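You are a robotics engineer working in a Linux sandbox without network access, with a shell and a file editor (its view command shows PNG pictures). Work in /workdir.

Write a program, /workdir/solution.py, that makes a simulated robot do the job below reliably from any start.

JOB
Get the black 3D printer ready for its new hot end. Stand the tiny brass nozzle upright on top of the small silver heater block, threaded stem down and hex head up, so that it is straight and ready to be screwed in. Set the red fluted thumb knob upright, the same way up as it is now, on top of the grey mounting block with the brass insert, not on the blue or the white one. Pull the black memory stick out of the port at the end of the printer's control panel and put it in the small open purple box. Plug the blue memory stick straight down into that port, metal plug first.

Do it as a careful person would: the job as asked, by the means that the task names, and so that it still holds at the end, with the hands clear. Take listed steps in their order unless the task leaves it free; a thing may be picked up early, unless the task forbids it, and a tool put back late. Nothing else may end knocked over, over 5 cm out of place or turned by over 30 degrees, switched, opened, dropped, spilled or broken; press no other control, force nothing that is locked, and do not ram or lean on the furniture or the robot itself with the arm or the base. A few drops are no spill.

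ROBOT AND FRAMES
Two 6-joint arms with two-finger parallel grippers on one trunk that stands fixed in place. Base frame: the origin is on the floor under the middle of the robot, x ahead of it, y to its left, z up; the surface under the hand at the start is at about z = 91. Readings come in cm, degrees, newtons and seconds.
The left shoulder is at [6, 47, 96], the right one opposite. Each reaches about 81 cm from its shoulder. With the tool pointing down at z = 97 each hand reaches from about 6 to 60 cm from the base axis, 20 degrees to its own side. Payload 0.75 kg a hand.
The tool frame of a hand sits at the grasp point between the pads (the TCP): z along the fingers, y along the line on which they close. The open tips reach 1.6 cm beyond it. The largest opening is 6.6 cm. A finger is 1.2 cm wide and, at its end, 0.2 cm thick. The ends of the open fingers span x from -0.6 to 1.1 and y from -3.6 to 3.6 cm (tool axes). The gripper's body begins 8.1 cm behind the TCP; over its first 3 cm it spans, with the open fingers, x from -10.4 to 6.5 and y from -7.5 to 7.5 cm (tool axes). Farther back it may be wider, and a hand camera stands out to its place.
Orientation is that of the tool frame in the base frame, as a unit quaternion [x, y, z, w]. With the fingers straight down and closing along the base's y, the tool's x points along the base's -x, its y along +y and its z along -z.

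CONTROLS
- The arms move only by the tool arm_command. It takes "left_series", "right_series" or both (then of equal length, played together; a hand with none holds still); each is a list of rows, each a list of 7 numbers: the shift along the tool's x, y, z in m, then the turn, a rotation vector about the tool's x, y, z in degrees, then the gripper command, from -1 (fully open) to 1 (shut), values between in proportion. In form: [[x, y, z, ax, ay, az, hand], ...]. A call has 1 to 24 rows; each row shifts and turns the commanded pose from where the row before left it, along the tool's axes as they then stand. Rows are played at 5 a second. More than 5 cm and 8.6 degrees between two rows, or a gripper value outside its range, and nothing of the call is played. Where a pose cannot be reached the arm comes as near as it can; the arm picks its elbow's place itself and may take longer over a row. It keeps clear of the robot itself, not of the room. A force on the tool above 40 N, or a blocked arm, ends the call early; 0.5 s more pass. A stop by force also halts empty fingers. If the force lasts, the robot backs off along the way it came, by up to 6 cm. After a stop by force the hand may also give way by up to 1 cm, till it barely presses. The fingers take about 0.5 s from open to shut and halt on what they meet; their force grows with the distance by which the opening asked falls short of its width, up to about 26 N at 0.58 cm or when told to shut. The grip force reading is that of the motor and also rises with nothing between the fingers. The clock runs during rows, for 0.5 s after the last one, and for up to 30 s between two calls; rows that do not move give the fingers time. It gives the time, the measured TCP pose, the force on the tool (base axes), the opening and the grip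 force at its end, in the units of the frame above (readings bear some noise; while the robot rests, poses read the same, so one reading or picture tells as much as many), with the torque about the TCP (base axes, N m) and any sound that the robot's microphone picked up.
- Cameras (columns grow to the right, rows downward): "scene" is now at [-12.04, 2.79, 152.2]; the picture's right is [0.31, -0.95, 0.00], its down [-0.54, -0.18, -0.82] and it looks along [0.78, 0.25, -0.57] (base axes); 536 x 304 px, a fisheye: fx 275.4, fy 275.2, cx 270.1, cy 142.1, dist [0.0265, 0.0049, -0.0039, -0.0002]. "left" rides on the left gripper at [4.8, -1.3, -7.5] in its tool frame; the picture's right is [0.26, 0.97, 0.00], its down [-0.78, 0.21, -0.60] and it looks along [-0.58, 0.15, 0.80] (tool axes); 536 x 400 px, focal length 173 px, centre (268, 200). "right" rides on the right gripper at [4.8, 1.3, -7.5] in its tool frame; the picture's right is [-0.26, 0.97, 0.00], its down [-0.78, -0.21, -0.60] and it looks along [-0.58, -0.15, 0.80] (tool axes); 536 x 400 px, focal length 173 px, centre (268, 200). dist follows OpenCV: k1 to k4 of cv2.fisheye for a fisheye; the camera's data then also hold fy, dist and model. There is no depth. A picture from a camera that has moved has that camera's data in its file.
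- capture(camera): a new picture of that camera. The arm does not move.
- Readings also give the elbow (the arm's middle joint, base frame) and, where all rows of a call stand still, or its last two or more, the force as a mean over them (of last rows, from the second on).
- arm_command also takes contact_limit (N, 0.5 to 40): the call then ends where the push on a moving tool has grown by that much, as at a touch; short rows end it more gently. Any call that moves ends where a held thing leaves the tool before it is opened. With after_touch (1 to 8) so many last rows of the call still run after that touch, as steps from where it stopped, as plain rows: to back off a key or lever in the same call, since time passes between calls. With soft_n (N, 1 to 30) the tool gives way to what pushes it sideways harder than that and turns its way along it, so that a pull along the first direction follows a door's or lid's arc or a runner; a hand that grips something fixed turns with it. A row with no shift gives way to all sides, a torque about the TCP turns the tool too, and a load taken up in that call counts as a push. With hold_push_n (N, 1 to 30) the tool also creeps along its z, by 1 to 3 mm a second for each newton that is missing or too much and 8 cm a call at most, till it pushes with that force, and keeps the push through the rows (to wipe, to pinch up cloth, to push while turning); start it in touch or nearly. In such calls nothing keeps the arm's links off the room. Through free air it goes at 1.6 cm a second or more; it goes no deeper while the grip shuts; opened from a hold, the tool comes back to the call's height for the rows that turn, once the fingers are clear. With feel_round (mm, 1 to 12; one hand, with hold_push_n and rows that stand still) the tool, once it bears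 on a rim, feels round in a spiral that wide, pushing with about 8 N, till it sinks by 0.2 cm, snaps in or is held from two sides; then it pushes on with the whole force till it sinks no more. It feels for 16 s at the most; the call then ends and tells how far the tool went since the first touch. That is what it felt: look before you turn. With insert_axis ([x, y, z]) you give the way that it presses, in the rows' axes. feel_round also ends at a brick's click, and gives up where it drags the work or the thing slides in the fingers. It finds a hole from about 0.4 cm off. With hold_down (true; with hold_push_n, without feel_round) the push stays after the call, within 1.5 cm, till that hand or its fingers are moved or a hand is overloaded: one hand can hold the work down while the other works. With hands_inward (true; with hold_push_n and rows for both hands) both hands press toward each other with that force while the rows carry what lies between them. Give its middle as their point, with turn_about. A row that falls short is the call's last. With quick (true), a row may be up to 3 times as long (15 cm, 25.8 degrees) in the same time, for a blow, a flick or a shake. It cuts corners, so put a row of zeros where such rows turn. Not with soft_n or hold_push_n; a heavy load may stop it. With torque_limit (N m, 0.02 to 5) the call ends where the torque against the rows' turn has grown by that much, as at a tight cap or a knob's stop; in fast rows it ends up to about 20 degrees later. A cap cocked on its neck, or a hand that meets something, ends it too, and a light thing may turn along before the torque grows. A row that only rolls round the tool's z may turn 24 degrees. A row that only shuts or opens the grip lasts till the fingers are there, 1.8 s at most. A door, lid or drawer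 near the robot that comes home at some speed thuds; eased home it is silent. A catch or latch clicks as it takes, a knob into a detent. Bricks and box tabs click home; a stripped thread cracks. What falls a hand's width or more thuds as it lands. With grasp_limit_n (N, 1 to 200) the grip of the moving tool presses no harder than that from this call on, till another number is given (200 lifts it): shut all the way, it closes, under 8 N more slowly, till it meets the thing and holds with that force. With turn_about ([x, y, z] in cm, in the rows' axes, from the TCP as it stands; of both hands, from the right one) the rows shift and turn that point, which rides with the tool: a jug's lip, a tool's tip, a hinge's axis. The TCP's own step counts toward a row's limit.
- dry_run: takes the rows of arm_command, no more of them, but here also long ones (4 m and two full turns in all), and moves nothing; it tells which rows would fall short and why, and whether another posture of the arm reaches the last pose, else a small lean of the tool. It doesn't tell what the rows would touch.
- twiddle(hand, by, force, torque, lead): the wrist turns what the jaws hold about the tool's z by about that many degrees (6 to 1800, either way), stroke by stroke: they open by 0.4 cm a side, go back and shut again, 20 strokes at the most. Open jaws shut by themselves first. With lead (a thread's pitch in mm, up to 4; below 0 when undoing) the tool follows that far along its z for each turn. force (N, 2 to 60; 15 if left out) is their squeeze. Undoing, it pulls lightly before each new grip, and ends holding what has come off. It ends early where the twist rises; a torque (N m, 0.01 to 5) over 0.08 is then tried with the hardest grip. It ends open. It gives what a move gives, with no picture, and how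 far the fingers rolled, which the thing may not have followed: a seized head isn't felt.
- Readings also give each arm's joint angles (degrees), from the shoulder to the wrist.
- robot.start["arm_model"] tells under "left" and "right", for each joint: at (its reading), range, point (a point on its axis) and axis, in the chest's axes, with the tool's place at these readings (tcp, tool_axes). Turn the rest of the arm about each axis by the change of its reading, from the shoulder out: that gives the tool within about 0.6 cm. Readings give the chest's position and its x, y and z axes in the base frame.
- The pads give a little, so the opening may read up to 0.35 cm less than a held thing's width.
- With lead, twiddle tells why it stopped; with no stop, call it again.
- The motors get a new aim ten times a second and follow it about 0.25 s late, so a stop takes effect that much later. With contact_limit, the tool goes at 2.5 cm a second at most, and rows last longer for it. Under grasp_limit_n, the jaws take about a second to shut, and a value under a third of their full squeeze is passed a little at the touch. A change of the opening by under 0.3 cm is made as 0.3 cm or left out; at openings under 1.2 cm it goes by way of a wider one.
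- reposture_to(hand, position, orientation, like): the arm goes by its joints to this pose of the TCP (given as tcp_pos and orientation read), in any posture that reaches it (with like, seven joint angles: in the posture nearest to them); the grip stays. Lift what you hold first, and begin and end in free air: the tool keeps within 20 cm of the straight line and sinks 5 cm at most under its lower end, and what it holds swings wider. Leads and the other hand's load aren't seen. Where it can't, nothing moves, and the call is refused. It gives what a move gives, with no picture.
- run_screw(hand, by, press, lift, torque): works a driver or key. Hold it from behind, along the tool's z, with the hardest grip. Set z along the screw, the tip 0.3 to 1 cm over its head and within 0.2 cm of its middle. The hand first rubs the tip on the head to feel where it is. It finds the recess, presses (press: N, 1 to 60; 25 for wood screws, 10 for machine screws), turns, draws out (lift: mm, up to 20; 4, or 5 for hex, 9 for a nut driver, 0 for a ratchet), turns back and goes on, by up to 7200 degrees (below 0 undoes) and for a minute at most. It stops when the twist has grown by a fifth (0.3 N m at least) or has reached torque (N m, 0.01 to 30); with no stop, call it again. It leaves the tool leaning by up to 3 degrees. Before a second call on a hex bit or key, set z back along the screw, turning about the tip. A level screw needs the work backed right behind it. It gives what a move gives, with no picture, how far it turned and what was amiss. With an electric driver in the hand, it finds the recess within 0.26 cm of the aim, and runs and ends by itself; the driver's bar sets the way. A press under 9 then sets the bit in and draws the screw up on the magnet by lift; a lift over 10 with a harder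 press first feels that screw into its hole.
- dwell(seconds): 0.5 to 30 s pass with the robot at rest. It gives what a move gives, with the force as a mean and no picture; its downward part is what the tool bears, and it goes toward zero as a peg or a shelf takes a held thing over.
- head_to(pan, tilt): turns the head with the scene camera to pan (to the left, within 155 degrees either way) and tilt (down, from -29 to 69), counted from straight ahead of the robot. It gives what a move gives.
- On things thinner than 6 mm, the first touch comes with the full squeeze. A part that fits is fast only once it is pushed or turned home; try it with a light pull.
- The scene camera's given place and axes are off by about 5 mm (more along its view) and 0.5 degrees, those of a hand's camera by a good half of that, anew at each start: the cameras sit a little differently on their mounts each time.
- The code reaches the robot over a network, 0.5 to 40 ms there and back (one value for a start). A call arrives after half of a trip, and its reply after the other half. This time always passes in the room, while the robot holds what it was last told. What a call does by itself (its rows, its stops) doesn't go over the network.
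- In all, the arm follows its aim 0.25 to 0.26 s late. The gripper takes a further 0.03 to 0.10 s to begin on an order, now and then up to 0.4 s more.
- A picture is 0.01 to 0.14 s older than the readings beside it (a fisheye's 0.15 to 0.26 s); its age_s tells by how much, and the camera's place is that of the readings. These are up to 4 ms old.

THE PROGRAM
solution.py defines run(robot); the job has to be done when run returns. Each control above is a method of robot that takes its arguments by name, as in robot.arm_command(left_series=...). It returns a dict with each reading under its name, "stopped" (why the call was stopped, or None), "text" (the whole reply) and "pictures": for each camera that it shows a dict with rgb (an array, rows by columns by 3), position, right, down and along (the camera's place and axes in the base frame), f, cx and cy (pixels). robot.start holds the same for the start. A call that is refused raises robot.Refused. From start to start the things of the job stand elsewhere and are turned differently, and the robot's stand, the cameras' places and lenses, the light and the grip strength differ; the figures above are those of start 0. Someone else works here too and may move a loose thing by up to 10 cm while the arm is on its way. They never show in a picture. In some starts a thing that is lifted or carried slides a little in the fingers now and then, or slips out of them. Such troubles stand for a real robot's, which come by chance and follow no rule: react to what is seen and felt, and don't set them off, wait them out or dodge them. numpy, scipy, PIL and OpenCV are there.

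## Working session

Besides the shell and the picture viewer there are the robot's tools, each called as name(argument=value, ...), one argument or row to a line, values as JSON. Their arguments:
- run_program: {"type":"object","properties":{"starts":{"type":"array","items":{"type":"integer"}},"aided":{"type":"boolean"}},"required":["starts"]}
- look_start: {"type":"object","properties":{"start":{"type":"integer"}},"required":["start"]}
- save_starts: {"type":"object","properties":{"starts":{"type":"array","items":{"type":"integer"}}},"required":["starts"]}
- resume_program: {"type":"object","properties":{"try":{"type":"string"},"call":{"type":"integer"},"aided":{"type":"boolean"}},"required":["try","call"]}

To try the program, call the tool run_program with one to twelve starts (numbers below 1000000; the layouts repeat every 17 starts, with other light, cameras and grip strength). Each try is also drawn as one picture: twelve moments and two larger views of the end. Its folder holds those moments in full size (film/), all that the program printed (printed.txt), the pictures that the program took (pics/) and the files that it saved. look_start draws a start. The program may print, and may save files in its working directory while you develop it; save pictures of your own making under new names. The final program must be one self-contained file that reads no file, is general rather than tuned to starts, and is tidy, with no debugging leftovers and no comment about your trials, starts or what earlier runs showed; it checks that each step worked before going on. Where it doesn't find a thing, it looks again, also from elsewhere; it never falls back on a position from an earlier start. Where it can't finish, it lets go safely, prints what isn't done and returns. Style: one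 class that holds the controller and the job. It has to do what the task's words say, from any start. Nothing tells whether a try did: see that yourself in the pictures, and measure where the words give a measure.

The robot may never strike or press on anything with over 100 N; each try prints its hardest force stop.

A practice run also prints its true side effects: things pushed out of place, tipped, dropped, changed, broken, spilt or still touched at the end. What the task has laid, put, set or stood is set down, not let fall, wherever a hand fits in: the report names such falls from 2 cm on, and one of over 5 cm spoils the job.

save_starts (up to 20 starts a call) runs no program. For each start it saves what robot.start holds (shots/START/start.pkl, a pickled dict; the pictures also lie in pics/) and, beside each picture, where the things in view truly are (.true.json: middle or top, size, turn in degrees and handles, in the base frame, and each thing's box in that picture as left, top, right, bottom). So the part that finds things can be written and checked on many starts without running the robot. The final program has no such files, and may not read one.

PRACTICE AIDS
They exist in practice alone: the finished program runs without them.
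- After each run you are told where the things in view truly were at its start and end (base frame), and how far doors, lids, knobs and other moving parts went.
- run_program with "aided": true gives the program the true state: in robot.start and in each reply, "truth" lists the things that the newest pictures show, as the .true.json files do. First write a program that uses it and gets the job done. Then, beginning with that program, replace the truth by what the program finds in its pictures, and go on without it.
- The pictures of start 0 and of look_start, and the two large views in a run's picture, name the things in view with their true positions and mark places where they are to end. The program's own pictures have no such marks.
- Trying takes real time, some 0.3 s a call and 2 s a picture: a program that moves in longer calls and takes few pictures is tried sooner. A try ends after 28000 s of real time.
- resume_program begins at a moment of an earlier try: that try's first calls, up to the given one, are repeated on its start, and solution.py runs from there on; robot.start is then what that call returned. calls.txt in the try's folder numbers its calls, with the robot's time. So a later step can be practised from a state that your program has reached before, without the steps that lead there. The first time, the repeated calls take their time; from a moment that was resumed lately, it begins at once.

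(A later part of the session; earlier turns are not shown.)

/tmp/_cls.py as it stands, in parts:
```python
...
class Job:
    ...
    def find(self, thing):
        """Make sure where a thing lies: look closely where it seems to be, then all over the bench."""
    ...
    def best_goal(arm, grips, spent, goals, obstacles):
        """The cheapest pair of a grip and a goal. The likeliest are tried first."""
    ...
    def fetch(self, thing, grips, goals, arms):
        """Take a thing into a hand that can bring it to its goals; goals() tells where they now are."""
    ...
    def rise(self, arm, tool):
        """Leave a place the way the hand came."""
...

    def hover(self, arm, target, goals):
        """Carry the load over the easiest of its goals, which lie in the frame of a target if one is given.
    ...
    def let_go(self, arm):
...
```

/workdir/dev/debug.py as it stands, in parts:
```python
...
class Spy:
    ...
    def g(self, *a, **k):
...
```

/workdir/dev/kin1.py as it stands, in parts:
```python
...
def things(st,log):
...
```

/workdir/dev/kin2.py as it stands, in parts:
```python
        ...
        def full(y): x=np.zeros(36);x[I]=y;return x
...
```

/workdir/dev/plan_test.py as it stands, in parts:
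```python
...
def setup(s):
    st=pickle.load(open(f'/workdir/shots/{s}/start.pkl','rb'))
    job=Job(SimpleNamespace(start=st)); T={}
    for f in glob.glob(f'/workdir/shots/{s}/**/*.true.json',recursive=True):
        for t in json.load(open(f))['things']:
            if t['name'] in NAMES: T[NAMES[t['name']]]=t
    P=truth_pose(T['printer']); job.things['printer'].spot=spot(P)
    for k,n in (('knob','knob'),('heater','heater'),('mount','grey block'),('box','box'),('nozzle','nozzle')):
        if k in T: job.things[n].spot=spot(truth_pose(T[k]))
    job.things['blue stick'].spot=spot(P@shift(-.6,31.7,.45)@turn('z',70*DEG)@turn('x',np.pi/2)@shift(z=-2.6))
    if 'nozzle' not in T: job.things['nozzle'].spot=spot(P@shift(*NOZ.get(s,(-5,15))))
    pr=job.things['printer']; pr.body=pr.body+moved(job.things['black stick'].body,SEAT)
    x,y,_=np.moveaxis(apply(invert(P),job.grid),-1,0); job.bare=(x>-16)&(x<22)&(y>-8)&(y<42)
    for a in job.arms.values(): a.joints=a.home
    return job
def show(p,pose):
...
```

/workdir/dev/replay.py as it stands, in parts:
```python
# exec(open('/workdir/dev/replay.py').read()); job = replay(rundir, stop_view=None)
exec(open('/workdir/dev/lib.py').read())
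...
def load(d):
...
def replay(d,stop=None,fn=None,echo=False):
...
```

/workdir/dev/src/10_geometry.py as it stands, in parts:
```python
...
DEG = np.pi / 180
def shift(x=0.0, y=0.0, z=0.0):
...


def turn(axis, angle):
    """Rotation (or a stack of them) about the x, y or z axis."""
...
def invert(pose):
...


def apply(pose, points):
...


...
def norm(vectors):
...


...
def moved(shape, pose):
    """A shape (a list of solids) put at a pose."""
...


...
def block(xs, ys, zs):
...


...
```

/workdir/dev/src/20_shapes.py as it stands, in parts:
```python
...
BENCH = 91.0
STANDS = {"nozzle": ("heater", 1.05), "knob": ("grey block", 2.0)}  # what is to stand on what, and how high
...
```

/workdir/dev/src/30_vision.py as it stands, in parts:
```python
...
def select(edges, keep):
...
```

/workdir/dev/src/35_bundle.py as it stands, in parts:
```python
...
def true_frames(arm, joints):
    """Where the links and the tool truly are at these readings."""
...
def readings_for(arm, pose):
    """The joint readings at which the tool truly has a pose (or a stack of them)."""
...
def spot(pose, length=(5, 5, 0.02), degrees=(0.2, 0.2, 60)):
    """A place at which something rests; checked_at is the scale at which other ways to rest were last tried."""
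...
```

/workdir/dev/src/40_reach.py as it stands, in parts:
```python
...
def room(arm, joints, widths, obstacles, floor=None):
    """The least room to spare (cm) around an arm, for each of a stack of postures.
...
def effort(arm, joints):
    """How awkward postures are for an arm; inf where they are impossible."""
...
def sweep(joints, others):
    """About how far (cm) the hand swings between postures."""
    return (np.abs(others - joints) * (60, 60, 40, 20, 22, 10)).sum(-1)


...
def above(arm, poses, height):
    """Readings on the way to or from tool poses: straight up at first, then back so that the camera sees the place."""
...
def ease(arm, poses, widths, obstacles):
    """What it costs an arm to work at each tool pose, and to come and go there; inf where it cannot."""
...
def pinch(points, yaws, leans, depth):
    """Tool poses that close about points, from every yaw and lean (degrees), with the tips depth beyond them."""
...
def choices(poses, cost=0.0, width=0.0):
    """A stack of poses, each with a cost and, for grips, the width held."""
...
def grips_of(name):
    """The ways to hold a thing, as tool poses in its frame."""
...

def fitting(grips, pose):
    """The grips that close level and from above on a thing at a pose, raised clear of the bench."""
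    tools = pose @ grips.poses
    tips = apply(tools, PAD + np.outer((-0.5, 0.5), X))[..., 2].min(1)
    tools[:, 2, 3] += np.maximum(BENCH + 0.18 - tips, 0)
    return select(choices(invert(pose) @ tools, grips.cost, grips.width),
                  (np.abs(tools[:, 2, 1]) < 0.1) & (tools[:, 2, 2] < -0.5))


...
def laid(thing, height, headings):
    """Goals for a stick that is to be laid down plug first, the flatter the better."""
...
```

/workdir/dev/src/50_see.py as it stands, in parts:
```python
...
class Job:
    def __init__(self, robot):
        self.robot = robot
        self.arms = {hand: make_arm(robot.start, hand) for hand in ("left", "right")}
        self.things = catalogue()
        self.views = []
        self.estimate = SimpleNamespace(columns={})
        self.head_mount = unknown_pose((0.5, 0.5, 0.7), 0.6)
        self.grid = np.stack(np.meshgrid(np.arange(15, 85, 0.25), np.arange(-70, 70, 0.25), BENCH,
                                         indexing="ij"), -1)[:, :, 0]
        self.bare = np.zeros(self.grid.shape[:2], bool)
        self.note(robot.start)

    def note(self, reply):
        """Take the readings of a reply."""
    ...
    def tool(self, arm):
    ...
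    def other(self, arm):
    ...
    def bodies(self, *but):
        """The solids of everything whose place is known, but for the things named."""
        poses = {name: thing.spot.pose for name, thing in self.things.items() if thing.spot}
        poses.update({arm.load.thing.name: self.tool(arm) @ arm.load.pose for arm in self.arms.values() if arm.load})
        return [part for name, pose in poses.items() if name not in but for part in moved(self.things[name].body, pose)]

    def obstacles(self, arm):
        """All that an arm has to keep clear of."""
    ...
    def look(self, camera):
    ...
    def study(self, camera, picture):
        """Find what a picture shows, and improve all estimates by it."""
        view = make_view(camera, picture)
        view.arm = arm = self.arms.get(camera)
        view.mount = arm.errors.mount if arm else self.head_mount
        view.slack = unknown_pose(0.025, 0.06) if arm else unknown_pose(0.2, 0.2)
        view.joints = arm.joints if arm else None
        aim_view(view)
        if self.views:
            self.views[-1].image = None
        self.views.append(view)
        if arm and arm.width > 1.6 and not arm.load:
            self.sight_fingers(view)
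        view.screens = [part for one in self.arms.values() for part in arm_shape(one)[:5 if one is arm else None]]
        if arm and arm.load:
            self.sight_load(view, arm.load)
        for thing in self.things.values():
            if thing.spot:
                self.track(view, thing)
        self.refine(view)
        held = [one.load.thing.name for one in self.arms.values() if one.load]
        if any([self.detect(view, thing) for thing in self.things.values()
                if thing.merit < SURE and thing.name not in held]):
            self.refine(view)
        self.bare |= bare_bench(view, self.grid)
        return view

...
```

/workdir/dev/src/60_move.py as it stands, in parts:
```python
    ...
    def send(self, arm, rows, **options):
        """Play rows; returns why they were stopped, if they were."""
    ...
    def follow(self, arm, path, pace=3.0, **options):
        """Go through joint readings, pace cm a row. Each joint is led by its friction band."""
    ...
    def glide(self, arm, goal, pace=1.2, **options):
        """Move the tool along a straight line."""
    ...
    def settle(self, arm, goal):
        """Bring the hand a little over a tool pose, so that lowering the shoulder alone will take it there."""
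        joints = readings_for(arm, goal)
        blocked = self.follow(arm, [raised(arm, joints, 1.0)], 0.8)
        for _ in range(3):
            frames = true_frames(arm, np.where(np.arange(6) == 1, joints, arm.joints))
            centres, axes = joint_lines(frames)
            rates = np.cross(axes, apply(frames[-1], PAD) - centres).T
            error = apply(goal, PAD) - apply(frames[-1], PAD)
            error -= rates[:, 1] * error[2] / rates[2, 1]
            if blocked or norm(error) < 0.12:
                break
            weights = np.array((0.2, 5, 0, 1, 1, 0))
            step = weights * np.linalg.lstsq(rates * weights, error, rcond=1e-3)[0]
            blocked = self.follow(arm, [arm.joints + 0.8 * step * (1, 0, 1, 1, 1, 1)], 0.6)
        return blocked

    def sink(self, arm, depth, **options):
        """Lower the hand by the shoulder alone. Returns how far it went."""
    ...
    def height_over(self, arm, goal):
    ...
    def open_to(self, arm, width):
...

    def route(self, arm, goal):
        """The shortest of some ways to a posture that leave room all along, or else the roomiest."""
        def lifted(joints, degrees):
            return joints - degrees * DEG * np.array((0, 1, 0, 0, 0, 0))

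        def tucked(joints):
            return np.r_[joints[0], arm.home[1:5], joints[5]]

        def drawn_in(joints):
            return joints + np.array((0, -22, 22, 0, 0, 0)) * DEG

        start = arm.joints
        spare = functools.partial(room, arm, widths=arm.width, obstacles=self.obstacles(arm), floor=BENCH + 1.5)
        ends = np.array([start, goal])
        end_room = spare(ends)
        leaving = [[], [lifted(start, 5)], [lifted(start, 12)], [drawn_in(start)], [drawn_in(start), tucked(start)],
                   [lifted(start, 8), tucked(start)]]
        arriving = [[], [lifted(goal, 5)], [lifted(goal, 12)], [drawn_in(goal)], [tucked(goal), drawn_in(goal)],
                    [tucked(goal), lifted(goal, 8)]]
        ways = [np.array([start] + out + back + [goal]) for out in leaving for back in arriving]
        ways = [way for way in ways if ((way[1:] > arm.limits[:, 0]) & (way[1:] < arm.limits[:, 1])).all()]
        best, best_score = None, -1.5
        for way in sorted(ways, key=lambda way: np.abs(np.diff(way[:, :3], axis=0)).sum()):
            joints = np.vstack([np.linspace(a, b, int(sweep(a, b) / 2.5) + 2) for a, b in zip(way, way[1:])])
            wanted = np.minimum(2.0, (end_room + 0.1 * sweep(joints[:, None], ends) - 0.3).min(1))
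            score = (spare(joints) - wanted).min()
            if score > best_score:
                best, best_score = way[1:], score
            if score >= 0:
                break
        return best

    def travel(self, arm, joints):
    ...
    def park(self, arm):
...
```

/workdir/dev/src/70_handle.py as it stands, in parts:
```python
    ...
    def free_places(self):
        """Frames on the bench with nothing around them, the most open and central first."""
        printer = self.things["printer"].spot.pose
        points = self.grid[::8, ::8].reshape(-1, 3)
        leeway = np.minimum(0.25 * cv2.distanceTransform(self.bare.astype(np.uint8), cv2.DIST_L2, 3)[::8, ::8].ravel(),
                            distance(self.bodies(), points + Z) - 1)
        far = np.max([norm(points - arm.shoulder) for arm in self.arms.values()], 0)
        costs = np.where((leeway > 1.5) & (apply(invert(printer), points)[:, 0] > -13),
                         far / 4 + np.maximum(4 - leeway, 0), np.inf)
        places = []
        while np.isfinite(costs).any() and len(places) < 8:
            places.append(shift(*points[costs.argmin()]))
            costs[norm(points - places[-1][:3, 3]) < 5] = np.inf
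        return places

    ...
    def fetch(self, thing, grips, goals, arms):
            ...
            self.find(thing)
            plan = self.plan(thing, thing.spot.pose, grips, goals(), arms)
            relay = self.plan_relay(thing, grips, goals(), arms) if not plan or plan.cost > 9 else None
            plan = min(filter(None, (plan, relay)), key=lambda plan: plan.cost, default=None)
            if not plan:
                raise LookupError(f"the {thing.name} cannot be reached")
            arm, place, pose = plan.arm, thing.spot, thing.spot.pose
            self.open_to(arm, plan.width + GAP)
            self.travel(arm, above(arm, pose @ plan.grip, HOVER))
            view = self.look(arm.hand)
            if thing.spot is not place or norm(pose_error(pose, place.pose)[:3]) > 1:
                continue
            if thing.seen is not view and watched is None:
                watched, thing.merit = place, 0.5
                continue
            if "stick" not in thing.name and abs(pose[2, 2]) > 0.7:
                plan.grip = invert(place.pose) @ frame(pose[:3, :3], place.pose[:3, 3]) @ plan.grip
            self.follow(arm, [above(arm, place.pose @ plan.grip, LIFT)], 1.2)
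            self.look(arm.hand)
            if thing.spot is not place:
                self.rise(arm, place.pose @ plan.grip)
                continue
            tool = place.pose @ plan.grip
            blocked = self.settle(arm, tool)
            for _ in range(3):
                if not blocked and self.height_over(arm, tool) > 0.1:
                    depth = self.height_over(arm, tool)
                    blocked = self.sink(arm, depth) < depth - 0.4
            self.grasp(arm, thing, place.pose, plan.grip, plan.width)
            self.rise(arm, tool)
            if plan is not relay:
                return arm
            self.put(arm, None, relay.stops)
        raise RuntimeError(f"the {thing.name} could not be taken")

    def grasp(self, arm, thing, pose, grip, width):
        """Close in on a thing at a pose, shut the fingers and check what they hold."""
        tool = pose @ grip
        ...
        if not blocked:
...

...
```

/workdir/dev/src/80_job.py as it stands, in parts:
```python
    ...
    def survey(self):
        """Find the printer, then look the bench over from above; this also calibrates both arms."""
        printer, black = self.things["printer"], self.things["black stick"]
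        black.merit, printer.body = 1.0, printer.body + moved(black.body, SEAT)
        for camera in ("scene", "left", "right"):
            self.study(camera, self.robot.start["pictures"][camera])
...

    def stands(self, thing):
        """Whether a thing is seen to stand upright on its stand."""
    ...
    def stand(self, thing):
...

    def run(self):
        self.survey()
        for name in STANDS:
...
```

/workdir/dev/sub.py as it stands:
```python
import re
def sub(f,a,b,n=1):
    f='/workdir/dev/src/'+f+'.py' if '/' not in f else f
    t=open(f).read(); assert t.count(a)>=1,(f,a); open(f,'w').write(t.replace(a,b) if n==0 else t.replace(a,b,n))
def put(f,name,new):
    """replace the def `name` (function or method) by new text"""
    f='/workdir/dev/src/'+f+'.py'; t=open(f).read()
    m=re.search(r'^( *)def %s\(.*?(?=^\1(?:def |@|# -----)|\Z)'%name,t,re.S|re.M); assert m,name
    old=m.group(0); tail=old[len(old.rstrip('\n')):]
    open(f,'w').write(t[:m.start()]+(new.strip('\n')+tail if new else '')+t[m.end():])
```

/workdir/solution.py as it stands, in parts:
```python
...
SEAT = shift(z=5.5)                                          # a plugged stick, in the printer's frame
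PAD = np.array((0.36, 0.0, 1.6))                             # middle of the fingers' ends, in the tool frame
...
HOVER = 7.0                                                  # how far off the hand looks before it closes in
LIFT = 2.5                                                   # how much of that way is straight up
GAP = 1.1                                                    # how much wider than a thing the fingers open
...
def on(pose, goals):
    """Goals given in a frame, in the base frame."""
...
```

```bash
cd /workdir; cat > /tmp/t2.py <<'E'
exec(open('/workdir/dev/replay.py').read())
st,log=load('runs/008_start0'); job=replay('/workdir/runs/008_start0',16,Job.survey); job.note([r for n,k,r in log if n!='capture'][-1])
a=job.arms['right']; ob=job.obstacles(a); s=a.joints; print(job.tool(a)[:3,3], a.width)
way=np.array([s,s+np.array((0,-22,22,0,0,0))*DEG,np.r_[s[0],a.home[1:5],s[5]],a.home])
J=np.vstack([np.linspace(p,q,6) for p,q in zip(way,way[1:])])
R=np.array([room(a,J,6.6,[o],BENCH+1.5) for o in ob]); print(R.min(0),R.argmin(0)); k=R.min(1).argmin(); print(ob[k].middle, true_frames(a,J)[-1][:,:3,3].round(0).tolist())
E
python3 /tmp/t2.py
```

```text
[ 49.14  -5.   104.58] 6.59
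[ 2.32  2.32  2.32  1.73  0.44 -0.69 -0.69 -0.82  2.32  2.32  2.32  2.32  2.32  2.32  2.32  2.32  2.32  2.32] [0 0 0 9 9 9 9 9 0 0 0 0 0 0 0 0 0 0]
[ 39.29 -28.88 124.24] [[49.0, -5.0, 105.0], [48.0, -6.0, 106.0], [47.0, -8.0, 107.0], [45.0, -10.0, 108.0], [44.0, -11.0, 109.0], [42.0, -13.0, 110.0], [42.0, -13.0, 110.0], [38.0, -18.0, 110.0], [33.0, -22.0, 111.0], [28.0, -27.0, 110.0], [22.0, -32.0, 110.0], [17.0, -36.0, 109.0], [17.0, -36.0, 109.0], [18.0, -37.0, 109.0], [19.0, -39.0, 109.0], [20.0, -40.0, 109.0], [21.0, -42.0, 109.0], [21.0, -44.0, 109.0]]
```

```bash
cd /workdir; python3 - <<'E'
exec(open('/workdir/dev/sub.py').read())
put('60_move','route','''
    def route(self, arm, goal):
        """The shortest of some ways to a posture that leave room all along, or else the roomiest."""
        def around(joints):
            """A posture, and the same lifted, drawn in, tucked away and swung aside."""
            postures = [joints + np.array((0, -lift - fold, fold, 0, 0, 0)) * DEG for lift in (0, 5, 12) for fold in (0, 22)]
            postures.append(np.r_[joints[0], arm.home[1:5], joints[5]])
            postures = [posture + (swing * DEG, 0, 0, 0, 0, 0) for swing in (0, -14, 14) for posture in postures]
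            return [tuple(joints)] + [tuple(posture) for posture in postures[1:] if effort(arm, posture) < np.inf]

        @functools.cache
        def score(start, end):
            joints = np.linspace(start, end, int(sweep(start, end) / 2.5) + 2)
            wanted = np.minimum(2.0, (end_room + 0.1 * sweep(joints[:, None], ends) - 0.3).min(1))
            return min((spare(joints) - wanted).min(), 0.0)

        spare = functools.partial(room, arm, widths=arm.width, obstacles=self.obstacles(arm), floor=BENCH + 1.5)
        ends = np.array([arm.joints, goal])
        end_room = spare(ends)
        ways = [(tuple(arm.joints), out, back, tuple(goal)) for out in around(arm.joints) for back in around(goal)]
        best, best_score = None, -1.5
        for way in sorted(ways, key=lambda way: sweep(way[:-1], way[1:]).sum()):
            legs = (way[:2], way[2:], way[1:3])
            if all(score(*leg) > best_score + 0.05 for leg in legs):
                best, best_score = np.array(list(dict.fromkeys(way))[1:]), min(score(*leg) for leg in legs)
        return best
''')
sub('40_reach','np.abs(others - joints)','np.abs(np.subtract(others, joints))')
sub('70_handle','''            for _ in range(3):
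                if not blocked and self.height_over(arm, tool) > 0.1:
                    depth = self.height_over(arm, tool)
                    blocked = self.sink(arm, depth) < depth - 0.4
''','''            for short in (0.25, 0, 0):
                depth = self.height_over(arm, tool) - short
                if not blocked and depth > 0.12:
                    blocked = self.sink(arm, depth) < depth - 0.5
''')
t=open('/workdir/dev/src/80_job.py').read()
t=t[:t.index('\n    def run(self)')]+'''
    def unplug(self):
        """Pull the black stick straight up out of the port and lay it in the box."""
        stick, box, printer = (self.things[name] for name in ("black stick", "box", "printer"))
        goals = laid(stick, 0.25, (-12, 0, 12, 168, 180, 192))

        def goals_now():
            self.find(box)
            return on(box.spot.pose, goals)

        if self.plugged:
            grips = grips_of(stick.name)
            stick.spot = spot(printer.spot.pose @ SEAT)
            plan = self.plan(stick, stick.spot.pose, select(grips, grips.width < 1), goals_now(), self.arms.values())
            arm = plan.arm
            self.open_to(arm, plan.width + GAP)
            self.travel(arm, above(arm, stick.spot.pose @ plan.grip, HOVER))
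            self.look(arm.hand)
            pose = printer.spot.pose @ SEAT
            self.follow(arm, [above(arm, pose @ plan.grip, LIFT)], 1.2)
            self.close_in(arm, pose @ plan.grip)
            self.grasp(arm, stick, pose, plan.grip, plan.width)
            for _ in range(8):
                height = self.height_over(arm, pose @ plan.grip)
                if height > 1.7:
                    break
                self.glide(arm, shift(z=0.8) @ self.tool(arm), 0.4)
            self.plugged = False
            self.rise(arm, shift(z=1.5) @ pose @ plan.grip)
        else:
            arm = self.fetch(stick, grips_of(stick.name), goals_now, self.arms.values())
        self.put(arm, box, goals)

    def meetings(self, taker):
        """Poses of the blue stick in the air, over the open bench, at which an arm can take it by its tail."""
        places = apply(self.things["printer"].spot.pose, block((-10, -4, 2), (12, 18, 24), (13, 17)))
        tools = pinch(places, range(0, 360, 30), range(0, 91, 15), 0.9)
        costs = ease(taker, tools, np.full(len(tools), 3.0), self.bodies()) + (tools[:, 2, 3] - BENCH) / 8
        best = np.argsort(costs)[:min(np.isfinite(costs).sum(), 250)]
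        return choices(np.concatenate([tools[best] @ invert(grip) for grip in TAIL_GRIPS]), np.tile(costs[best], 2))

    def hand_over(self, giver, taker, meetings):
        """Pass the stick from one hand to the other."""
        load, stick = giver.load, giver.load.thing
        goal = self.best_goal(giver, choices(invert(load.pose)[None], 0.0, load.width), np.zeros(1), meetings,
                              self.bodies(stick.name)).goal
        self.travel(giver, readings_for(giver, goal @ invert(load.pose)))
        self.look(giver.hand)
        stick.spot = spot(self.tool(giver) @ load.pose, 0.25, 3)
        grip = min(TAIL_GRIPS, key=lambda grip: effort(taker, readings_for(taker, stick.spot.pose @ grip)))
        self.open_to(taker, 3.0)
        self.travel(taker, readings_for(taker, stick.spot.pose @ grip @ shift(z=-8)))
        self.look(taker.hand)
        self.glide(taker, stick.spot.pose @ grip @ shift(z=-3.5))
        self.look(giver.hand)
        self.look(taker.hand)
        pose = stick.spot.pose
        for back in (1, 0, 0):
            self.glide(taker, pose @ grip @ shift(z=-back), 0.6)
        self.grasp(taker, stick, pose, grip, 0.9)
        giver.load = None
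        self.open_to(giver, 3.6)
        self.glide(giver, self.tool(giver) @ shift(z=-6))
        self.look(giver.hand)

    def plug(self):
        stick, printer = self.things["blue stick"], self.things["printer"]
        taker = min(self.arms.values(), key=lambda arm: norm(arm.shoulder - printer.spot.pose[:3, 3]))
        giver, meetings, grips = self.other(taker), self.meetings(taker), grips_of(stick.name)
        grips = select(grips, (apply(grips.poses, PAD)[:, 2] < 3) & (grips.poses[:, 2, 2] > 0.3) & (grips.width > 1))
        grips.cost += ((grips.poses[:, 2, 2] - 0.6) / 0.2) ** 2
        self.park(taker)
        self.fetch(stick, grips, lambda: meetings, [giver])
        self.hand_over(giver, taker, meetings)
        self.park(giver)
        self.insert(taker)

    def insert(self, arm):
        printer, load = self.things["printer"], arm.load
        goal = self.hover(arm, printer, choices(SEAT @ shift(z=0.8) @ turn("z", np.array((0, np.pi)))))
        self.follow(arm, [above(arm, goal @ invert(load.pose), LIFT)], 1.2)
        self.look(arm.hand)
        tool = goal @ invert(load.pose)
        self.settle(arm, tool)
        self.look(arm.hand)
        self.sink(arm, self.height_over(arm, tool) + 0.3)
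        self.look(arm.hand)
        self.send(arm, [np.zeros(6)] * 4, hold_push_n=28, feel_round=4)
        self.look(arm.hand)
        self.let_go(arm)
        self.rise(arm, self.tool(arm))
        self.look(arm.hand)

    def run(self):
        self.survey()
        for name in STANDS:
            self.stand(self.things[name])
            print(name, self.stands(self.things[name]))
        self.unplug()
        self.plug()
'''
t=t.replace('''        printer, black = self.things["printer"], self.things["black stick"]
        black.merit, printer.body = 1.0, printer.body + moved(black.body, SEAT)
''','''        printer = self.things["printer"]
''')
open('/workdir/dev/src/80_job.py','w').write(t)
sub('80_job','''            stick.spot = spot(printer.spot.pose @ SEAT)
            plan = self.plan(stick, stick.spot.pose,''','''            pose = printer.spot.pose @ SEAT
            plan = self.plan(stick, pose,''')
sub('80_job','above(arm, stick.spot.pose @ plan.grip, HOVER)','above(arm, pose @ plan.grip, HOVER)')
sub('80_job','''            self.plugged = False
''','''            self.plugged = False
''')
sub('50_see','''        poses.update({arm''','''        if self.plugged and "printer" in poses:
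            poses["black stick"] = poses["printer"] @ SEAT
        poses.update({arm''')
sub('50_see','''        self.views = []
''','''        self.views = []
        self.plugged = True  # whether the black stick is still in the port
''')
sub('50_see','''        held = [one.load.thing.name for one in self.arms.values() if one.load]
''','''        held = [one.load.thing.name for one in self.arms.values() if one.load] + ["black stick"] * self.plugged
''')
sub('70_handle','''            blocked = self.settle(arm, tool)
            for short in (0.25, 0, 0):
                depth = self.height_over(arm, tool) - short
                if not blocked and depth > 0.12:
                    blocked = self.sink(arm, depth) < depth - 0.5
''','''            self.close_in(arm, tool)
''')
sub('70_handle','''    def grasp(self''','''    def close_in(self, arm, tool):
        """Come down to a tool pose, unless something is in the way."""
        blocked = self.settle(arm, tool)
        for short in (0.25, 0, 0):
            depth = self.height_over(arm, tool) - short
            if not blocked and depth > 0.12:
                blocked = self.sink(arm, depth) < depth - 0.5

    def grasp(self''')
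sub('40_reach','''def fitting(''','''TAIL_GRIPS = pinch([(0, 0, 4.3)], (0, 180), [0], 0.9)  # along a stick, on its wide faces


def fitting(''')
E
cat > /tmp/t3.py <<'E'
__name__='x'; exec(open('/workdir/dev/plan_test.py').read().replace("pr.body=pr.body+moved(job.things['black stick'].body,SEAT)","pass"))
for s in (0,1,3,5,6,9,10,11,14,15):
    job=setup(s); th=job.things['black stick']; g=grips_of(th.name); pose=job.things['printer'].spot.pose@SEAT; t=time.time()
    p=job.plan(th,pose,select(g,g.width<1),on(job.things['box'].spot.pose,laid(th,.25,(-12,0,12,168,180,192))),job.arms.values())
    print(s,show(p,pose),p and 'slope %.0f'%(np.arcsin(p.goal[2,2])/DEG),'%.1fs'%(time.time()-t))
    if s in (0,5,9,10,11):
        job.plugged=False; stick=job.things['blue stick']; taker=job.arms['right']; t=time.time(); m=job.meetings(taker); grips=grips_of(stick.name)
        grips = select(grips, (apply(grips.poses, PAD)[:, 2] < 3) & (grips.poses[:, 2, 2] > 0.3) & (grips.width > 1)); grips.cost += ((grips.poses[:, 2, 2] - 0.6) / 0.2) ** 2
        p=job.plan(stick,stick.spot.pose,grips,m,[job.arms['left']]); print('  blue',show(p,stick.spot.pose),p and (p.goal[:3,3],p.goal[:3,2],p.goal[:3,0]),'%.1fs'%(time.time()-t))
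        T=job.things['printer'].spot.pose@SEAT@TAIL_GRIPS; print('  insert',ease(taker,T,np.full(2,2.),job.bodies()),T[:,0,0])
E
python3 /tmp/t3.py
```

```text
0 right 5.4 [lean 18 az 0 xz -0.3]->[lean 36 az -17 xz 0.6] slope 36 0.1sTraceback (most recent call last):
  File "/tmp/t3.py", line 8, in <module>
    grips = select(grips, (apply(grips.poses, PAD)[:, 2] < 3) & (grips.poses[:, 2, 2] > 0.3) & (grips.width > 1)); grips.cost += ((grips.poses[:, 2, 2] - 0.6) / 0.2) ** 2
                          ~~~~~~~~~~~~~~~~~~~~~~~~~~~~~~~~~~~~^~~~~~~~~~~~~~~~~~~~~~~~~~~~~~
ValueError: operands could not be broadcast together with shapes (480,3) (480,) 
```

```bash
cd /workdir; sed -i 's/(apply(grips.poses, PAD)\[:, 2\] < 3)/((grips.poses @ shift(*PAD))[:, 2, 3] < 3)/' /tmp/t3.py dev/src/80_job.py; python3 /tmp/t3.py
```

```text
0 right 5.4 [lean 18 az 0 xz -0.3]->[lean 36 az -17 xz 0.6] slope 36 0.1s
  blue left 7.0 [lean 36 az -20 xz -0.6]->[lean 99 az -145 xz -0.2] (array([ 36.  ,  12.55, 106.89]), array([-0.  , -0.97,  0.26]), array([ 0.  , -0.26, -0.97])) 0.2s
  insert [inf inf] [-1.  1.]
1 right 5.8 [lean 24 az 0 xz -0.4]->[lean 30 az -32 xz 0.5] slope 36 0.2s
3 right 5.5 [lean 18 az 0 xz -0.3]->[lean 36 az 17 xz 0.6] slope 36 0.1s
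5 right 3.9 [lean 18 az 0 xz -0.3]->[lean 36 az -126 xz 0.6] slope 36 0.2s
  blue left 8.9 [lean 36 az -20 xz -0.6]->[lean 115 az -27 xz -0.6] (array([ 41.  , -13.56, 104.96]), array([-0.  , -0.71,  0.71]), array([0.  , 0.71, 0.71])) 0.5s
  insert [0.01 1.6 ] [-1.  1.]
6 right 5.5 [lean 18 az 0 xz -0.3]->[lean 36 az 19 xz 0.6] slope 36 0.1s
9 right 5.3 [lean 24 az 0 xz -0.4]->[lean 30 az -26 xz 0.5] slope 36 0.1s
  blue left 7.3 [lean 42 az -20 xz -0.7]->[lean 100 az -139 xz -0.2] (array([ 41.  ,  13.55, 102.89]), array([-0.  , -0.97,  0.26]), array([ 0.  , -0.26, -0.97])) 0.2s
  insert [inf inf] [-1.  1.]
10 right 4.9 [lean 18 az 0 xz -0.3]->[lean 36 az -4 xz 0.6] slope 36 0.2s
  blue left 7.4 [lean 30 az -20 xz -0.5]->[lean 116 az -16 xz -0.8] (array([ 36.  ,  -9.45, 104.28]), array([-0.  , -0.5 ,  0.87]), array([0.  , 0.87, 0.5 ])) 0.5s
  insert [0.03 1.45] [-1.  1.]
11 right 4.8 [lean 24 az 0 xz -0.4]->[lean 36 az -98 xz 0.6] slope 30 0.2s
  blue left 6.6 [lean 30 az -20 xz -0.5]->[lean 97 az -121 xz -0.2] (array([ 38.92,   3.  , 102.89]), array([ 0.48, -0.84,  0.26]), array([ 0.13, -0.22, -0.97])) 0.3s
  insert [ inf 1.57] [-1.  1.]
14 right 4.4 [lean 18 az 0 xz -0.3]->[lean 36 az -46 xz 0.6] slope 36 0.2s
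15 right 4.8 [lean 24 az 0 xz -0.4]->[lean 24 az -121 xz 0.4] slope 42 0.1s
```

```bash
cd /workdir && wc -l dev/src/* && cat dev/src/10_geometry* dev/src/20_shapes*
```

```text
   13 dev/src/00_head.py
  210 dev/src/10_geometry.py
  137 dev/src/20_shapes.py
  250 dev/src/30_vision.py
  100 dev/src/35_bundle.py
  156 dev/src/40_reach.py
  216 dev/src/50_see.py
  143 dev/src/60_move.py
  224 dev/src/70_handle.py
  138 dev/src/80_job.py
    4 dev/src/90_main.py
 1591 total
# ---------------------------------------------------------------- geometry

X, Y, Z = np.eye(3)
DEG = np.pi / 180


def shift(x=0.0, y=0.0, z=0.0):
    pose = np.eye(4)
    pose[:3, 3] = x, y, z
    return pose


def turn(axis, angle):
    """Rotation (or a stack of them) about the x, y or z axis."""
    angle = np.asarray(angle, float)
    i, j = {"x": (1, 2), "y": (2, 0), "z": (0, 1)}[axis]
    pose = np.tile(np.eye(4), angle.shape + (1, 1))
    pose[..., i, i] = pose[..., j, j] = np.cos(angle)
    pose[..., j, i] = np.sin(angle)
    pose[..., i, j] = -np.sin(angle)
    return pose


def frame(rotation, position):
    pose = np.eye(4)
    pose[:3, :3], pose[:3, 3] = rotation, position
    return pose


def invert(pose):
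    return np.linalg.inv(pose)


def apply(pose, points):
    return np.asarray(points) @ np.swapaxes(pose[..., :3, :3], -1, -2) + (
        pose[:3, 3] if pose.ndim == 2 else pose[..., None, :3, 3])


def from_twist(twist):
    """The pose given by a shift and a rotation vector."""
    return frame(cv2.Rodrigues(np.array(twist[3:], float))[0], twist[:3])


def to_twist(pose):
    return np.r_[pose[:3, 3], Rotation.from_matrix(pose[:3, :3]).as_rotvec()]


def pose_error(pose, goal):
    """Shift and rotation vector that lead from pose to goal, in base axes."""
    return np.r_[goal[:3, 3] - pose[:3, 3], to_twist(goal @ invert(pose))[3:]]


def nudge(pose, step):
    """Shift a pose and turn it about its own origin, in base axes."""
    return frame(from_twist(step)[:3, :3] @ pose[:3, :3], pose[:3, 3] + step[:3])


def adjoint(pose):
    """Matrix that turns a twist in a pose's own frame into one about the base's origin."""
    rotation, matrix = pose[:3, :3], np.zeros((6, 6))
    matrix[:3, :3] = matrix[3:, 3:] = rotation
    matrix[:3, 3:] = np.cross(pose[:3, 3], rotation.T).T
    return matrix


def norm(vectors):
    return np.linalg.norm(vectors, axis=-1)


def unit(vectors):
    return vectors / np.maximum(norm(vectors), 1e-12)[..., None]


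def solid(points, paint=None):
    """A convex body. Its paint says how its outline shows in a picture."""
    points = np.asarray(points, float)
    hull = ConvexHull(points)
    planes, face = np.unique(hull.equations.round(5) + 0.0, axis=0, return_inverse=True)
    face = face.ravel()
    edges = np.array([(*np.delete(corners, k), face[i], face[j])
                      for i, corners in enumerate(hull.simplices)
                      for k, j in enumerate(hull.neighbors[i]) if j > i and face[i] != face[j]])
    middle = (points.min(0) + points.max(0)) / 2
    return SimpleNamespace(points=points, planes=planes, ends=edges[:, :2], faces=edges[:, 2:],
                           middle=middle, radius=norm(points - middle).max(), paint=paint)


def moved(shape, pose):
    """A shape (a list of solids) put at a pose."""
    return [SimpleNamespace(**{**vars(part), "points": apply(pose, part.points),
                               "planes": part.planes @ invert(pose), "middle": apply(pose, part.middle)})
            for part in shape]


def prism(outline, bottom, top):
    return np.array([(x, y, z) for z in (bottom, top) for x, y in outline])


def polygon(radius, sides=16, phase=0.0):
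    angles = phase + np.arange(sides) * 2 * np.pi / sides
    return radius * np.c_[np.cos(angles), np.sin(angles)]


def rounded(length, width, radius):
    arc = polygon(radius, 12)[:4] + (length / 2 - radius, width / 2 - radius)
    return np.vstack([arc * sign for sign in ((1, 1), (-1, 1), (-1, -1), (1, -1))])


def block(xs, ys, zs):
    return np.array(list(itertools.product(xs, ys, zs)), float)


def scatter(shape, spacing):
    """Points all over a shape, its corners among them."""
    points = [part.points for part in shape]
    for a, b in itertools.chain(*(itertools.combinations(part.points, 2) for part in shape)):
        points.append(np.linspace(a, b, int(2 * norm(b - a) / spacing) + 2))
    points = np.vstack(points)
    first = np.unique(np.round(points / spacing), axis=0, return_index=True)[1]
    return points[np.union1d(first, np.arange(sum(len(part.points) for part in shape)))]


def distance(shape, points, limit=8.0):
    """Lower bound of each point's distance from a shape (negative inside), up to a limit."""
    result = np.full(len(points), limit)
    low, high = points.min(0), points.max(0)
    for part in shape:
        near, far = part.points.min(0) - limit, part.points.max(0) + limit
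        if (near < high).all() and (far > low).all():
            close = np.flatnonzero(((points > near) & (points < far)).all(1))
            gap = (part.planes[:, :3] @ points[close].T + part.planes[:, 3:]).max(0, initial=-np.inf)
            result[close] = np.minimum(result[close], gap)
    return result


def crossing(part, eye, points, margin=0.0):
    """Where the ray from eye (0) through each point (1) enters a solid; inf if it misses."""
    start = part.planes[:, :3] @ eye + part.planes[:, 3] - margin
    rate = (points - eye) @ part.planes[:, :3].T
    reach = -start / np.where(np.abs(rate) < 1e-9, 1e-9, rate)
    enter = np.where(rate <= -1e-9, reach, 0.0).max(1, initial=0.0)
    leave = np.where(rate > -1e-9, reach, np.inf).min(1)
    return np.where(enter < leave, enter, np.inf)


def hidden(shape, eye, points, margin=0.0):
    """Which points lie behind a shape, as seen from eye."""
    result = np.zeros(len(points), bool)
    rays = points - eye
    for part in shape:
        along = np.clip(rays @ (part.middle - eye) / (rays * rays).sum(1), 0, 1)
        if (norm(eye + along[:, None] * rays - part.middle) < part.radius + 2 * margin).any():
            result |= crossing(part, eye, points, margin) < 0.995
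    return result


# ---------------------------------------------------------------- arm kinematics
# Joints are heading, shoulder, elbow, forearm roll, wrist pitch and tool roll,
# all zero with the arm straight up.

JOINT_AXES = "zyyzyz"


def link_frames(arm, joints):
    """Frames at the six joints and the tool frame, for one posture or a stack of them."""
    joints = np.asarray(joints, float)
    pose, frames = shift(*arm.shoulder), []
    for i, length in enumerate((0, arm.upper, arm.fore, 0, 0, arm.tool)):
        pose = pose @ turn(JOINT_AXES[i], joints[..., i])
        frames.append(pose)
        pose = pose @ shift(z=length)
    return frames + [pose]


def forward(arm, joints):
    return link_frames(arm, joints)[-1]


def inverse(arm, pose):
    """Elbow-up joints for a tool pose or a stack of them; NaN where it is out of reach."""
    wrist = pose[..., :3, 3] - arm.tool * pose[..., :3, 2] - arm.shoulder
    heading = np.arctan2(wrist[..., 1], wrist[..., 0])
    bend = (norm(wrist) ** 2 - arm.upper ** 2 - arm.fore ** 2) / (2 * arm.upper * arm.fore)
    elbow = np.arccos(np.where(np.abs(bend) <= 1, bend, np.nan))
    shoulder = (np.arctan2(norm(wrist[..., :2]), wrist[..., 2])
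                - np.arctan2(arm.fore * np.sin(elbow), arm.upper + arm.fore * np.cos(elbow)))
    rest = turn("y", -shoulder - elbow) @ turn("z", -heading) @ pose
    return np.stack([heading, shoulder, elbow, np.arctan2(rest[..., 1, 2], rest[..., 0, 2]),
                     np.arccos(np.clip(rest[..., 2, 2], -1, 1)),
                     np.arctan2(rest[..., 2, 1], -rest[..., 2, 0])], -1)


def joint_lines(frames):
    """A point on each joint's axis, and the axis."""
    return (np.array([pose[:3, 3] for pose in frames[:6]]),
            np.array([pose[:3, "xyz".index(axis)] for pose, axis in zip(frames, JOINT_AXES)]))


def arm_geometry(start, hand):
    """Link lengths and joint limits from the robot's own arm model."""
    model, real = start["arm_model"][hand], [0, 1, 3, 4, 5, 6]
    points = np.array(model["point"])[real] + start["chest position"]
    tcp = np.add(model["tcp"], start["chest position"])
    arm = SimpleNamespace(hand=hand, shoulder=points[1], upper=norm(points[2] - points[1]),
                          fore=norm(points[4] - points[2]), tool=norm(tcp - points[4]))
    joints = inverse(arm, frame(np.transpose(model["tool_axes"]), tcp))
    signs = np.sign((joint_lines(link_frames(arm, joints))[1] * np.array(model["axis"])[real]).sum(1))
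    travel = (np.array(model["range"])[real] - np.array(model["at"])[real, None]) * DEG
    arm.limits = np.sort(joints[:, None] + signs[:, None] * travel, axis=1)
    return arm
# ---------------------------------------------------------------- what things look like


def paint(mix, hue=(0, 180), saturation=(0.28, 1), value=(0.2, 9), inset=0.0, signed=True):
    """A colour: its range, the mix of channels that is higher on it than on its ground, whether
    that can be relied on, and how far inside (px) its edges show."""
    return dict(mix=np.array(mix, float), hue=hue, saturation=saturation, value=value, inset=inset, signed=signed)


PAINTS = {
    "red": paint((1, -0.7, -0.5), (357, 15), inset=0.28),
    "blue": paint((-1, 0, 0.9), (222, 16), inset=0.58),
    "purple": paint((0, -1.2, 0.9), (265, 22), value=(0.1, 9), inset=0.3),
    "brass": paint((0.6, 0.4, -1.1), (43, 17), (0.2, 1), inset=0.2),
    "held brass": paint((0.15, 0.05, -0.9), (43, 180), (0, 1), (0, 9), inset=0.1),
    "orange": paint((1, 0, -1), (20, 12)),
    "green": paint((-1, 1.5, -0.5), (130, 30), (0.2, 1)),
    "cyan": paint((-1, 0, 1), (202, 18), (0.15, 1)),
    "grey": paint((-0.4, -0.4, -0.4), saturation=(0, 0.25), value=(0.3, 0.84), inset=0.12),
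    "black": paint((-0.33, -0.33, -0.33), saturation=(0, 1), value=(0, 0.4), inset=0.12),
    "bench": paint((0.33, 0.33, 0.33), saturation=(0, 0.18), value=(0.7, 9)),
    "steel": paint((0.5, 0.5, 0.5), saturation=(0, 0.25), value=(0.3, 9), signed=False),
}

BENCH = 91.0
STANDS = {"nozzle": ("heater", 1.05), "knob": ("grey block", 2.0)}  # what is to stand on what, and how high


def knob_shape():
    plate = prism([(2 * a - 0.17 * s * b, 2 * b + 0.17 * s * a) for a, b in polygon(1, 4) for s in (1, -1)], 0, 1.12)
    return [solid(plate, "red"), solid(apply(turn("z", np.pi / 4), plate), "red"),
            solid(prism(polygon(0.9), 1.12, 1.96), "red")]


def nozzle_shape(colour):
    head = np.vstack([prism(polygon(0.46, 6), 1.14, 1.55), prism(polygon(0.08, 6), 1.55, 1.98)])
    return [solid(prism(polygon(0.29, 12), 0, 1.14), colour), solid(head, colour)]


def stick_shape(colour):
    """Upright, with the end of its plug at the origin."""
    half = np.array((0.89, 0.45, 2.0))
    body = np.vstack([block(*np.outer(half - 0.19 * (1 - axis), (-1, 1))) for axis in (X, Y, Z)])
    return [solid(body + 3.2 * Z, colour), solid(block((-0.6, 0.6), (-0.225, 0.225), (0, 1.2)), "steel")]


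def heater_shape():
    return [solid(block((-0.98, 0.98), (-0.98, 0.98), (0, 1.0)), "steel")] + [
        solid(prism(polygon(0.3, 10) + middle, 1.08, 1.1), "steel") for middle in ((-0.4, 0), (0.5, 0.5))]


def mount_shape():
    return [solid(np.vstack([prism(rounded(4.2, 3.0, 0.41), 0, 1), prism(rounded(4.41, 3.21, 0.52), 0.11, 1.74),
                             prism(rounded(3.97, 2.77, 0.3), 1, 1.96)]), "grey")]


def box_shape():
    return [solid(prism(rounded(7.22, 5.18, 0.49), 0, 2.56), "purple")]


def box_walls():
    return [solid(block((-3.6, 3.6), (side * 2.32, side * 2.6), (0, 2.56))) for side in (1, -1)] + [
        solid(block((side * 3.33, side * 3.61), (-2.6, 2.6), (0, 2.56))) for side in (1, -1)]


def printer_shape():
    """With the bench under its port at the origin, and the panel running along x."""
    panel = [(x, y, z) for x in (3.9, 34.1) for y, z in ((5.9, 0.4), (-1.5, 6.75), (-1.5, 0.4))]
    parts = [block((-0.95, 0.95), (-0.6, 0.6), (5.5, 6.3)), block((-2.5, 2.5), (-1.5, 1.4), (2, 5.5)), panel,
             block((-6, 36), (-57, -1.5), (2, 6)), block((-0.5, 30.5), (-44, -12.5), (6, 10)),
             block((-10, 40), (-38, -24), (28, 37)), block((-7, 37), (-38, -32), (60, 64))]
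    for x in (-6.8, 36.8):
        parts += [block((x - 1, x + 1), (-5.2, -2.4), (4, 7.5)), block((0.9 * x - 0.9, 0.9 * x + 3.9), (-6.6, -1.8), (0, 2)),
                  np.vstack([block((x - 0.6, x + 0.6), (y - 0.7, y + 0.7), [z]) for y, z in ((-3.9, 7), (-34, 59.5))]),
                  block((0.9 * x + 0.2, 0.9 * x + 2.8), (-37, -32), (6, 62))]
    return [solid(points) for points in parts]


def marks_shape():
    """The number plate and the buttons on the printer's panel."""
    marks = (((6, -0.1, 5.25), block((-1.13, 1.13), (-1.13, 1.13), (-0.01, 0)), "cyan"),
             ((7.5, 3.4, 3.27), prism(polygon(0.78), -0.27, 0), "orange"),
             ((11.5, 2.61, 3.9), prism(polygon(0.75), -0.27, 0), "green"),
             ((31.9, 3.09, 3.45), prism(polygon(0.89), -0.27, 0), "red"))
    return [solid(apply(shift(*place) @ turn("x", -40 * DEG), points), colour) for place, points, colour in marks]


@functools.lru_cache(maxsize=64)
def fingers_shape(width):
    """Both fingers, their ends first, in the tool frame."""
    neck = np.array([(-1.4, 0.36, -2), (1.77, 0.36, -2), (-1.4, 1.68, -2), (1.6, 1.68, -2)])
    end = np.vstack([block((-0.13, 0.85), (0.02, 0.16), [1.6]), neck])
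    root = np.vstack([neck, block((-2.0, 2.3), (0.5, 2.3), [-3.6]),
                      block((-2.1, 3.0), (0.6, 2.4), (-5, -6.5)), block((-2.2, 2.2), (0.7, 2.4), [-8.1])])
    return [solid((points + (0, width / 2, 0)) * (1, side, 1), colour)
            for points, colour in ((end, "black"), (root, None)) for side in (1, -1)]


def palm_shape(hand):
    """Rail, motor, camera and bracket, in the tool frame."""
    side = -1.3 if hand == "left" else 1.3
    return [solid(block((-2.3, 2.3), (-7.5, 7.5), (-11.2, -8.1))),
            solid(block((-3, 3), (-3.4, 3.4), (-20, -11))),
            solid(block((-10.4, -2), (-2.7, 2.7), (-14.5, -9.6))),
            solid(block((2, 6.5), (side - 1.2, side + 1.2), (-9.8, -7.4)))]


def kind(shape, rests, centre, reach):
    """What a thing looks like, the poses in which it may lie, its middle and its half size."""
    poses = []
    for tilt, yaws in rests:
        pose = tilt @ shift(*-np.array(centre, float))
        pose[2, 3] -= min(apply(pose, part.points)[:, 2].min() for part in shape)
        poses.append(turn("z", np.array(yaws) * DEG) @ pose)
    return SimpleNamespace(shape=shape, rests=poses, centre=np.array(centre, float), reach=reach)


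def catalogue():
    level, flat, round_trip = np.eye(4), turn("x", 90 * DEG), range(0, 360, 15)
    lying = [(flat, round_trip), (turn("y", 90 * DEG), round_trip), (level, range(0, 180, 30))]
    things = {
        "printer": kind(marks_shape(), [], (7.5, 3.4, 3.27), 0.7),
        "knob": kind(knob_shape(), [(level, (0, 15, 30)), (flat @ flat, (0, 15, 30))], (0, 0, 0.8), 1.7),
        "box": kind(box_shape(), [(level, range(0, 180, 12))], (0, 0, 1.5), 3.0),
        "blue stick": kind(stick_shape("blue"), lying, (0, 0, 3.2), 1.2),
        "grey block": kind(mount_shape(), [(level, range(0, 180, 12))], (0, 0, 1.0), 1.8),
        "nozzle": kind(nozzle_shape("brass"), [(level, (0, 30)), (turn("x", 86 * DEG), round_trip)], (0, 0, 1.05), 0.5),
        "heater": kind(heater_shape(), [(level, round_trip)], (0, 0, 0.6), 1.1),
        "black stick": kind(stick_shape("black"), lying, (0, 0, 3.2), 1.2)}
    things["printer"].rests = [turn("z", np.arange(-40, 41, 5) * DEG) @ shift(-7.5, -3.4)]
    for name, thing in things.items():
        thing.name, thing.spot, thing.merit, thing.seen = name, None, 0.0, None
        thing.last_place, thing.tumbled, thing.refuted, thing.failed_grips = None, False, [], []
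        thing.body, thing.held_shape = [solid(np.vstack([part.points for part in thing.shape]))], thing.shape
    things["nozzle"].held_shape = nozzle_shape("held brass")
    things["printer"].body, things["box"].body = printer_shape(), box_walls()
    return things
```

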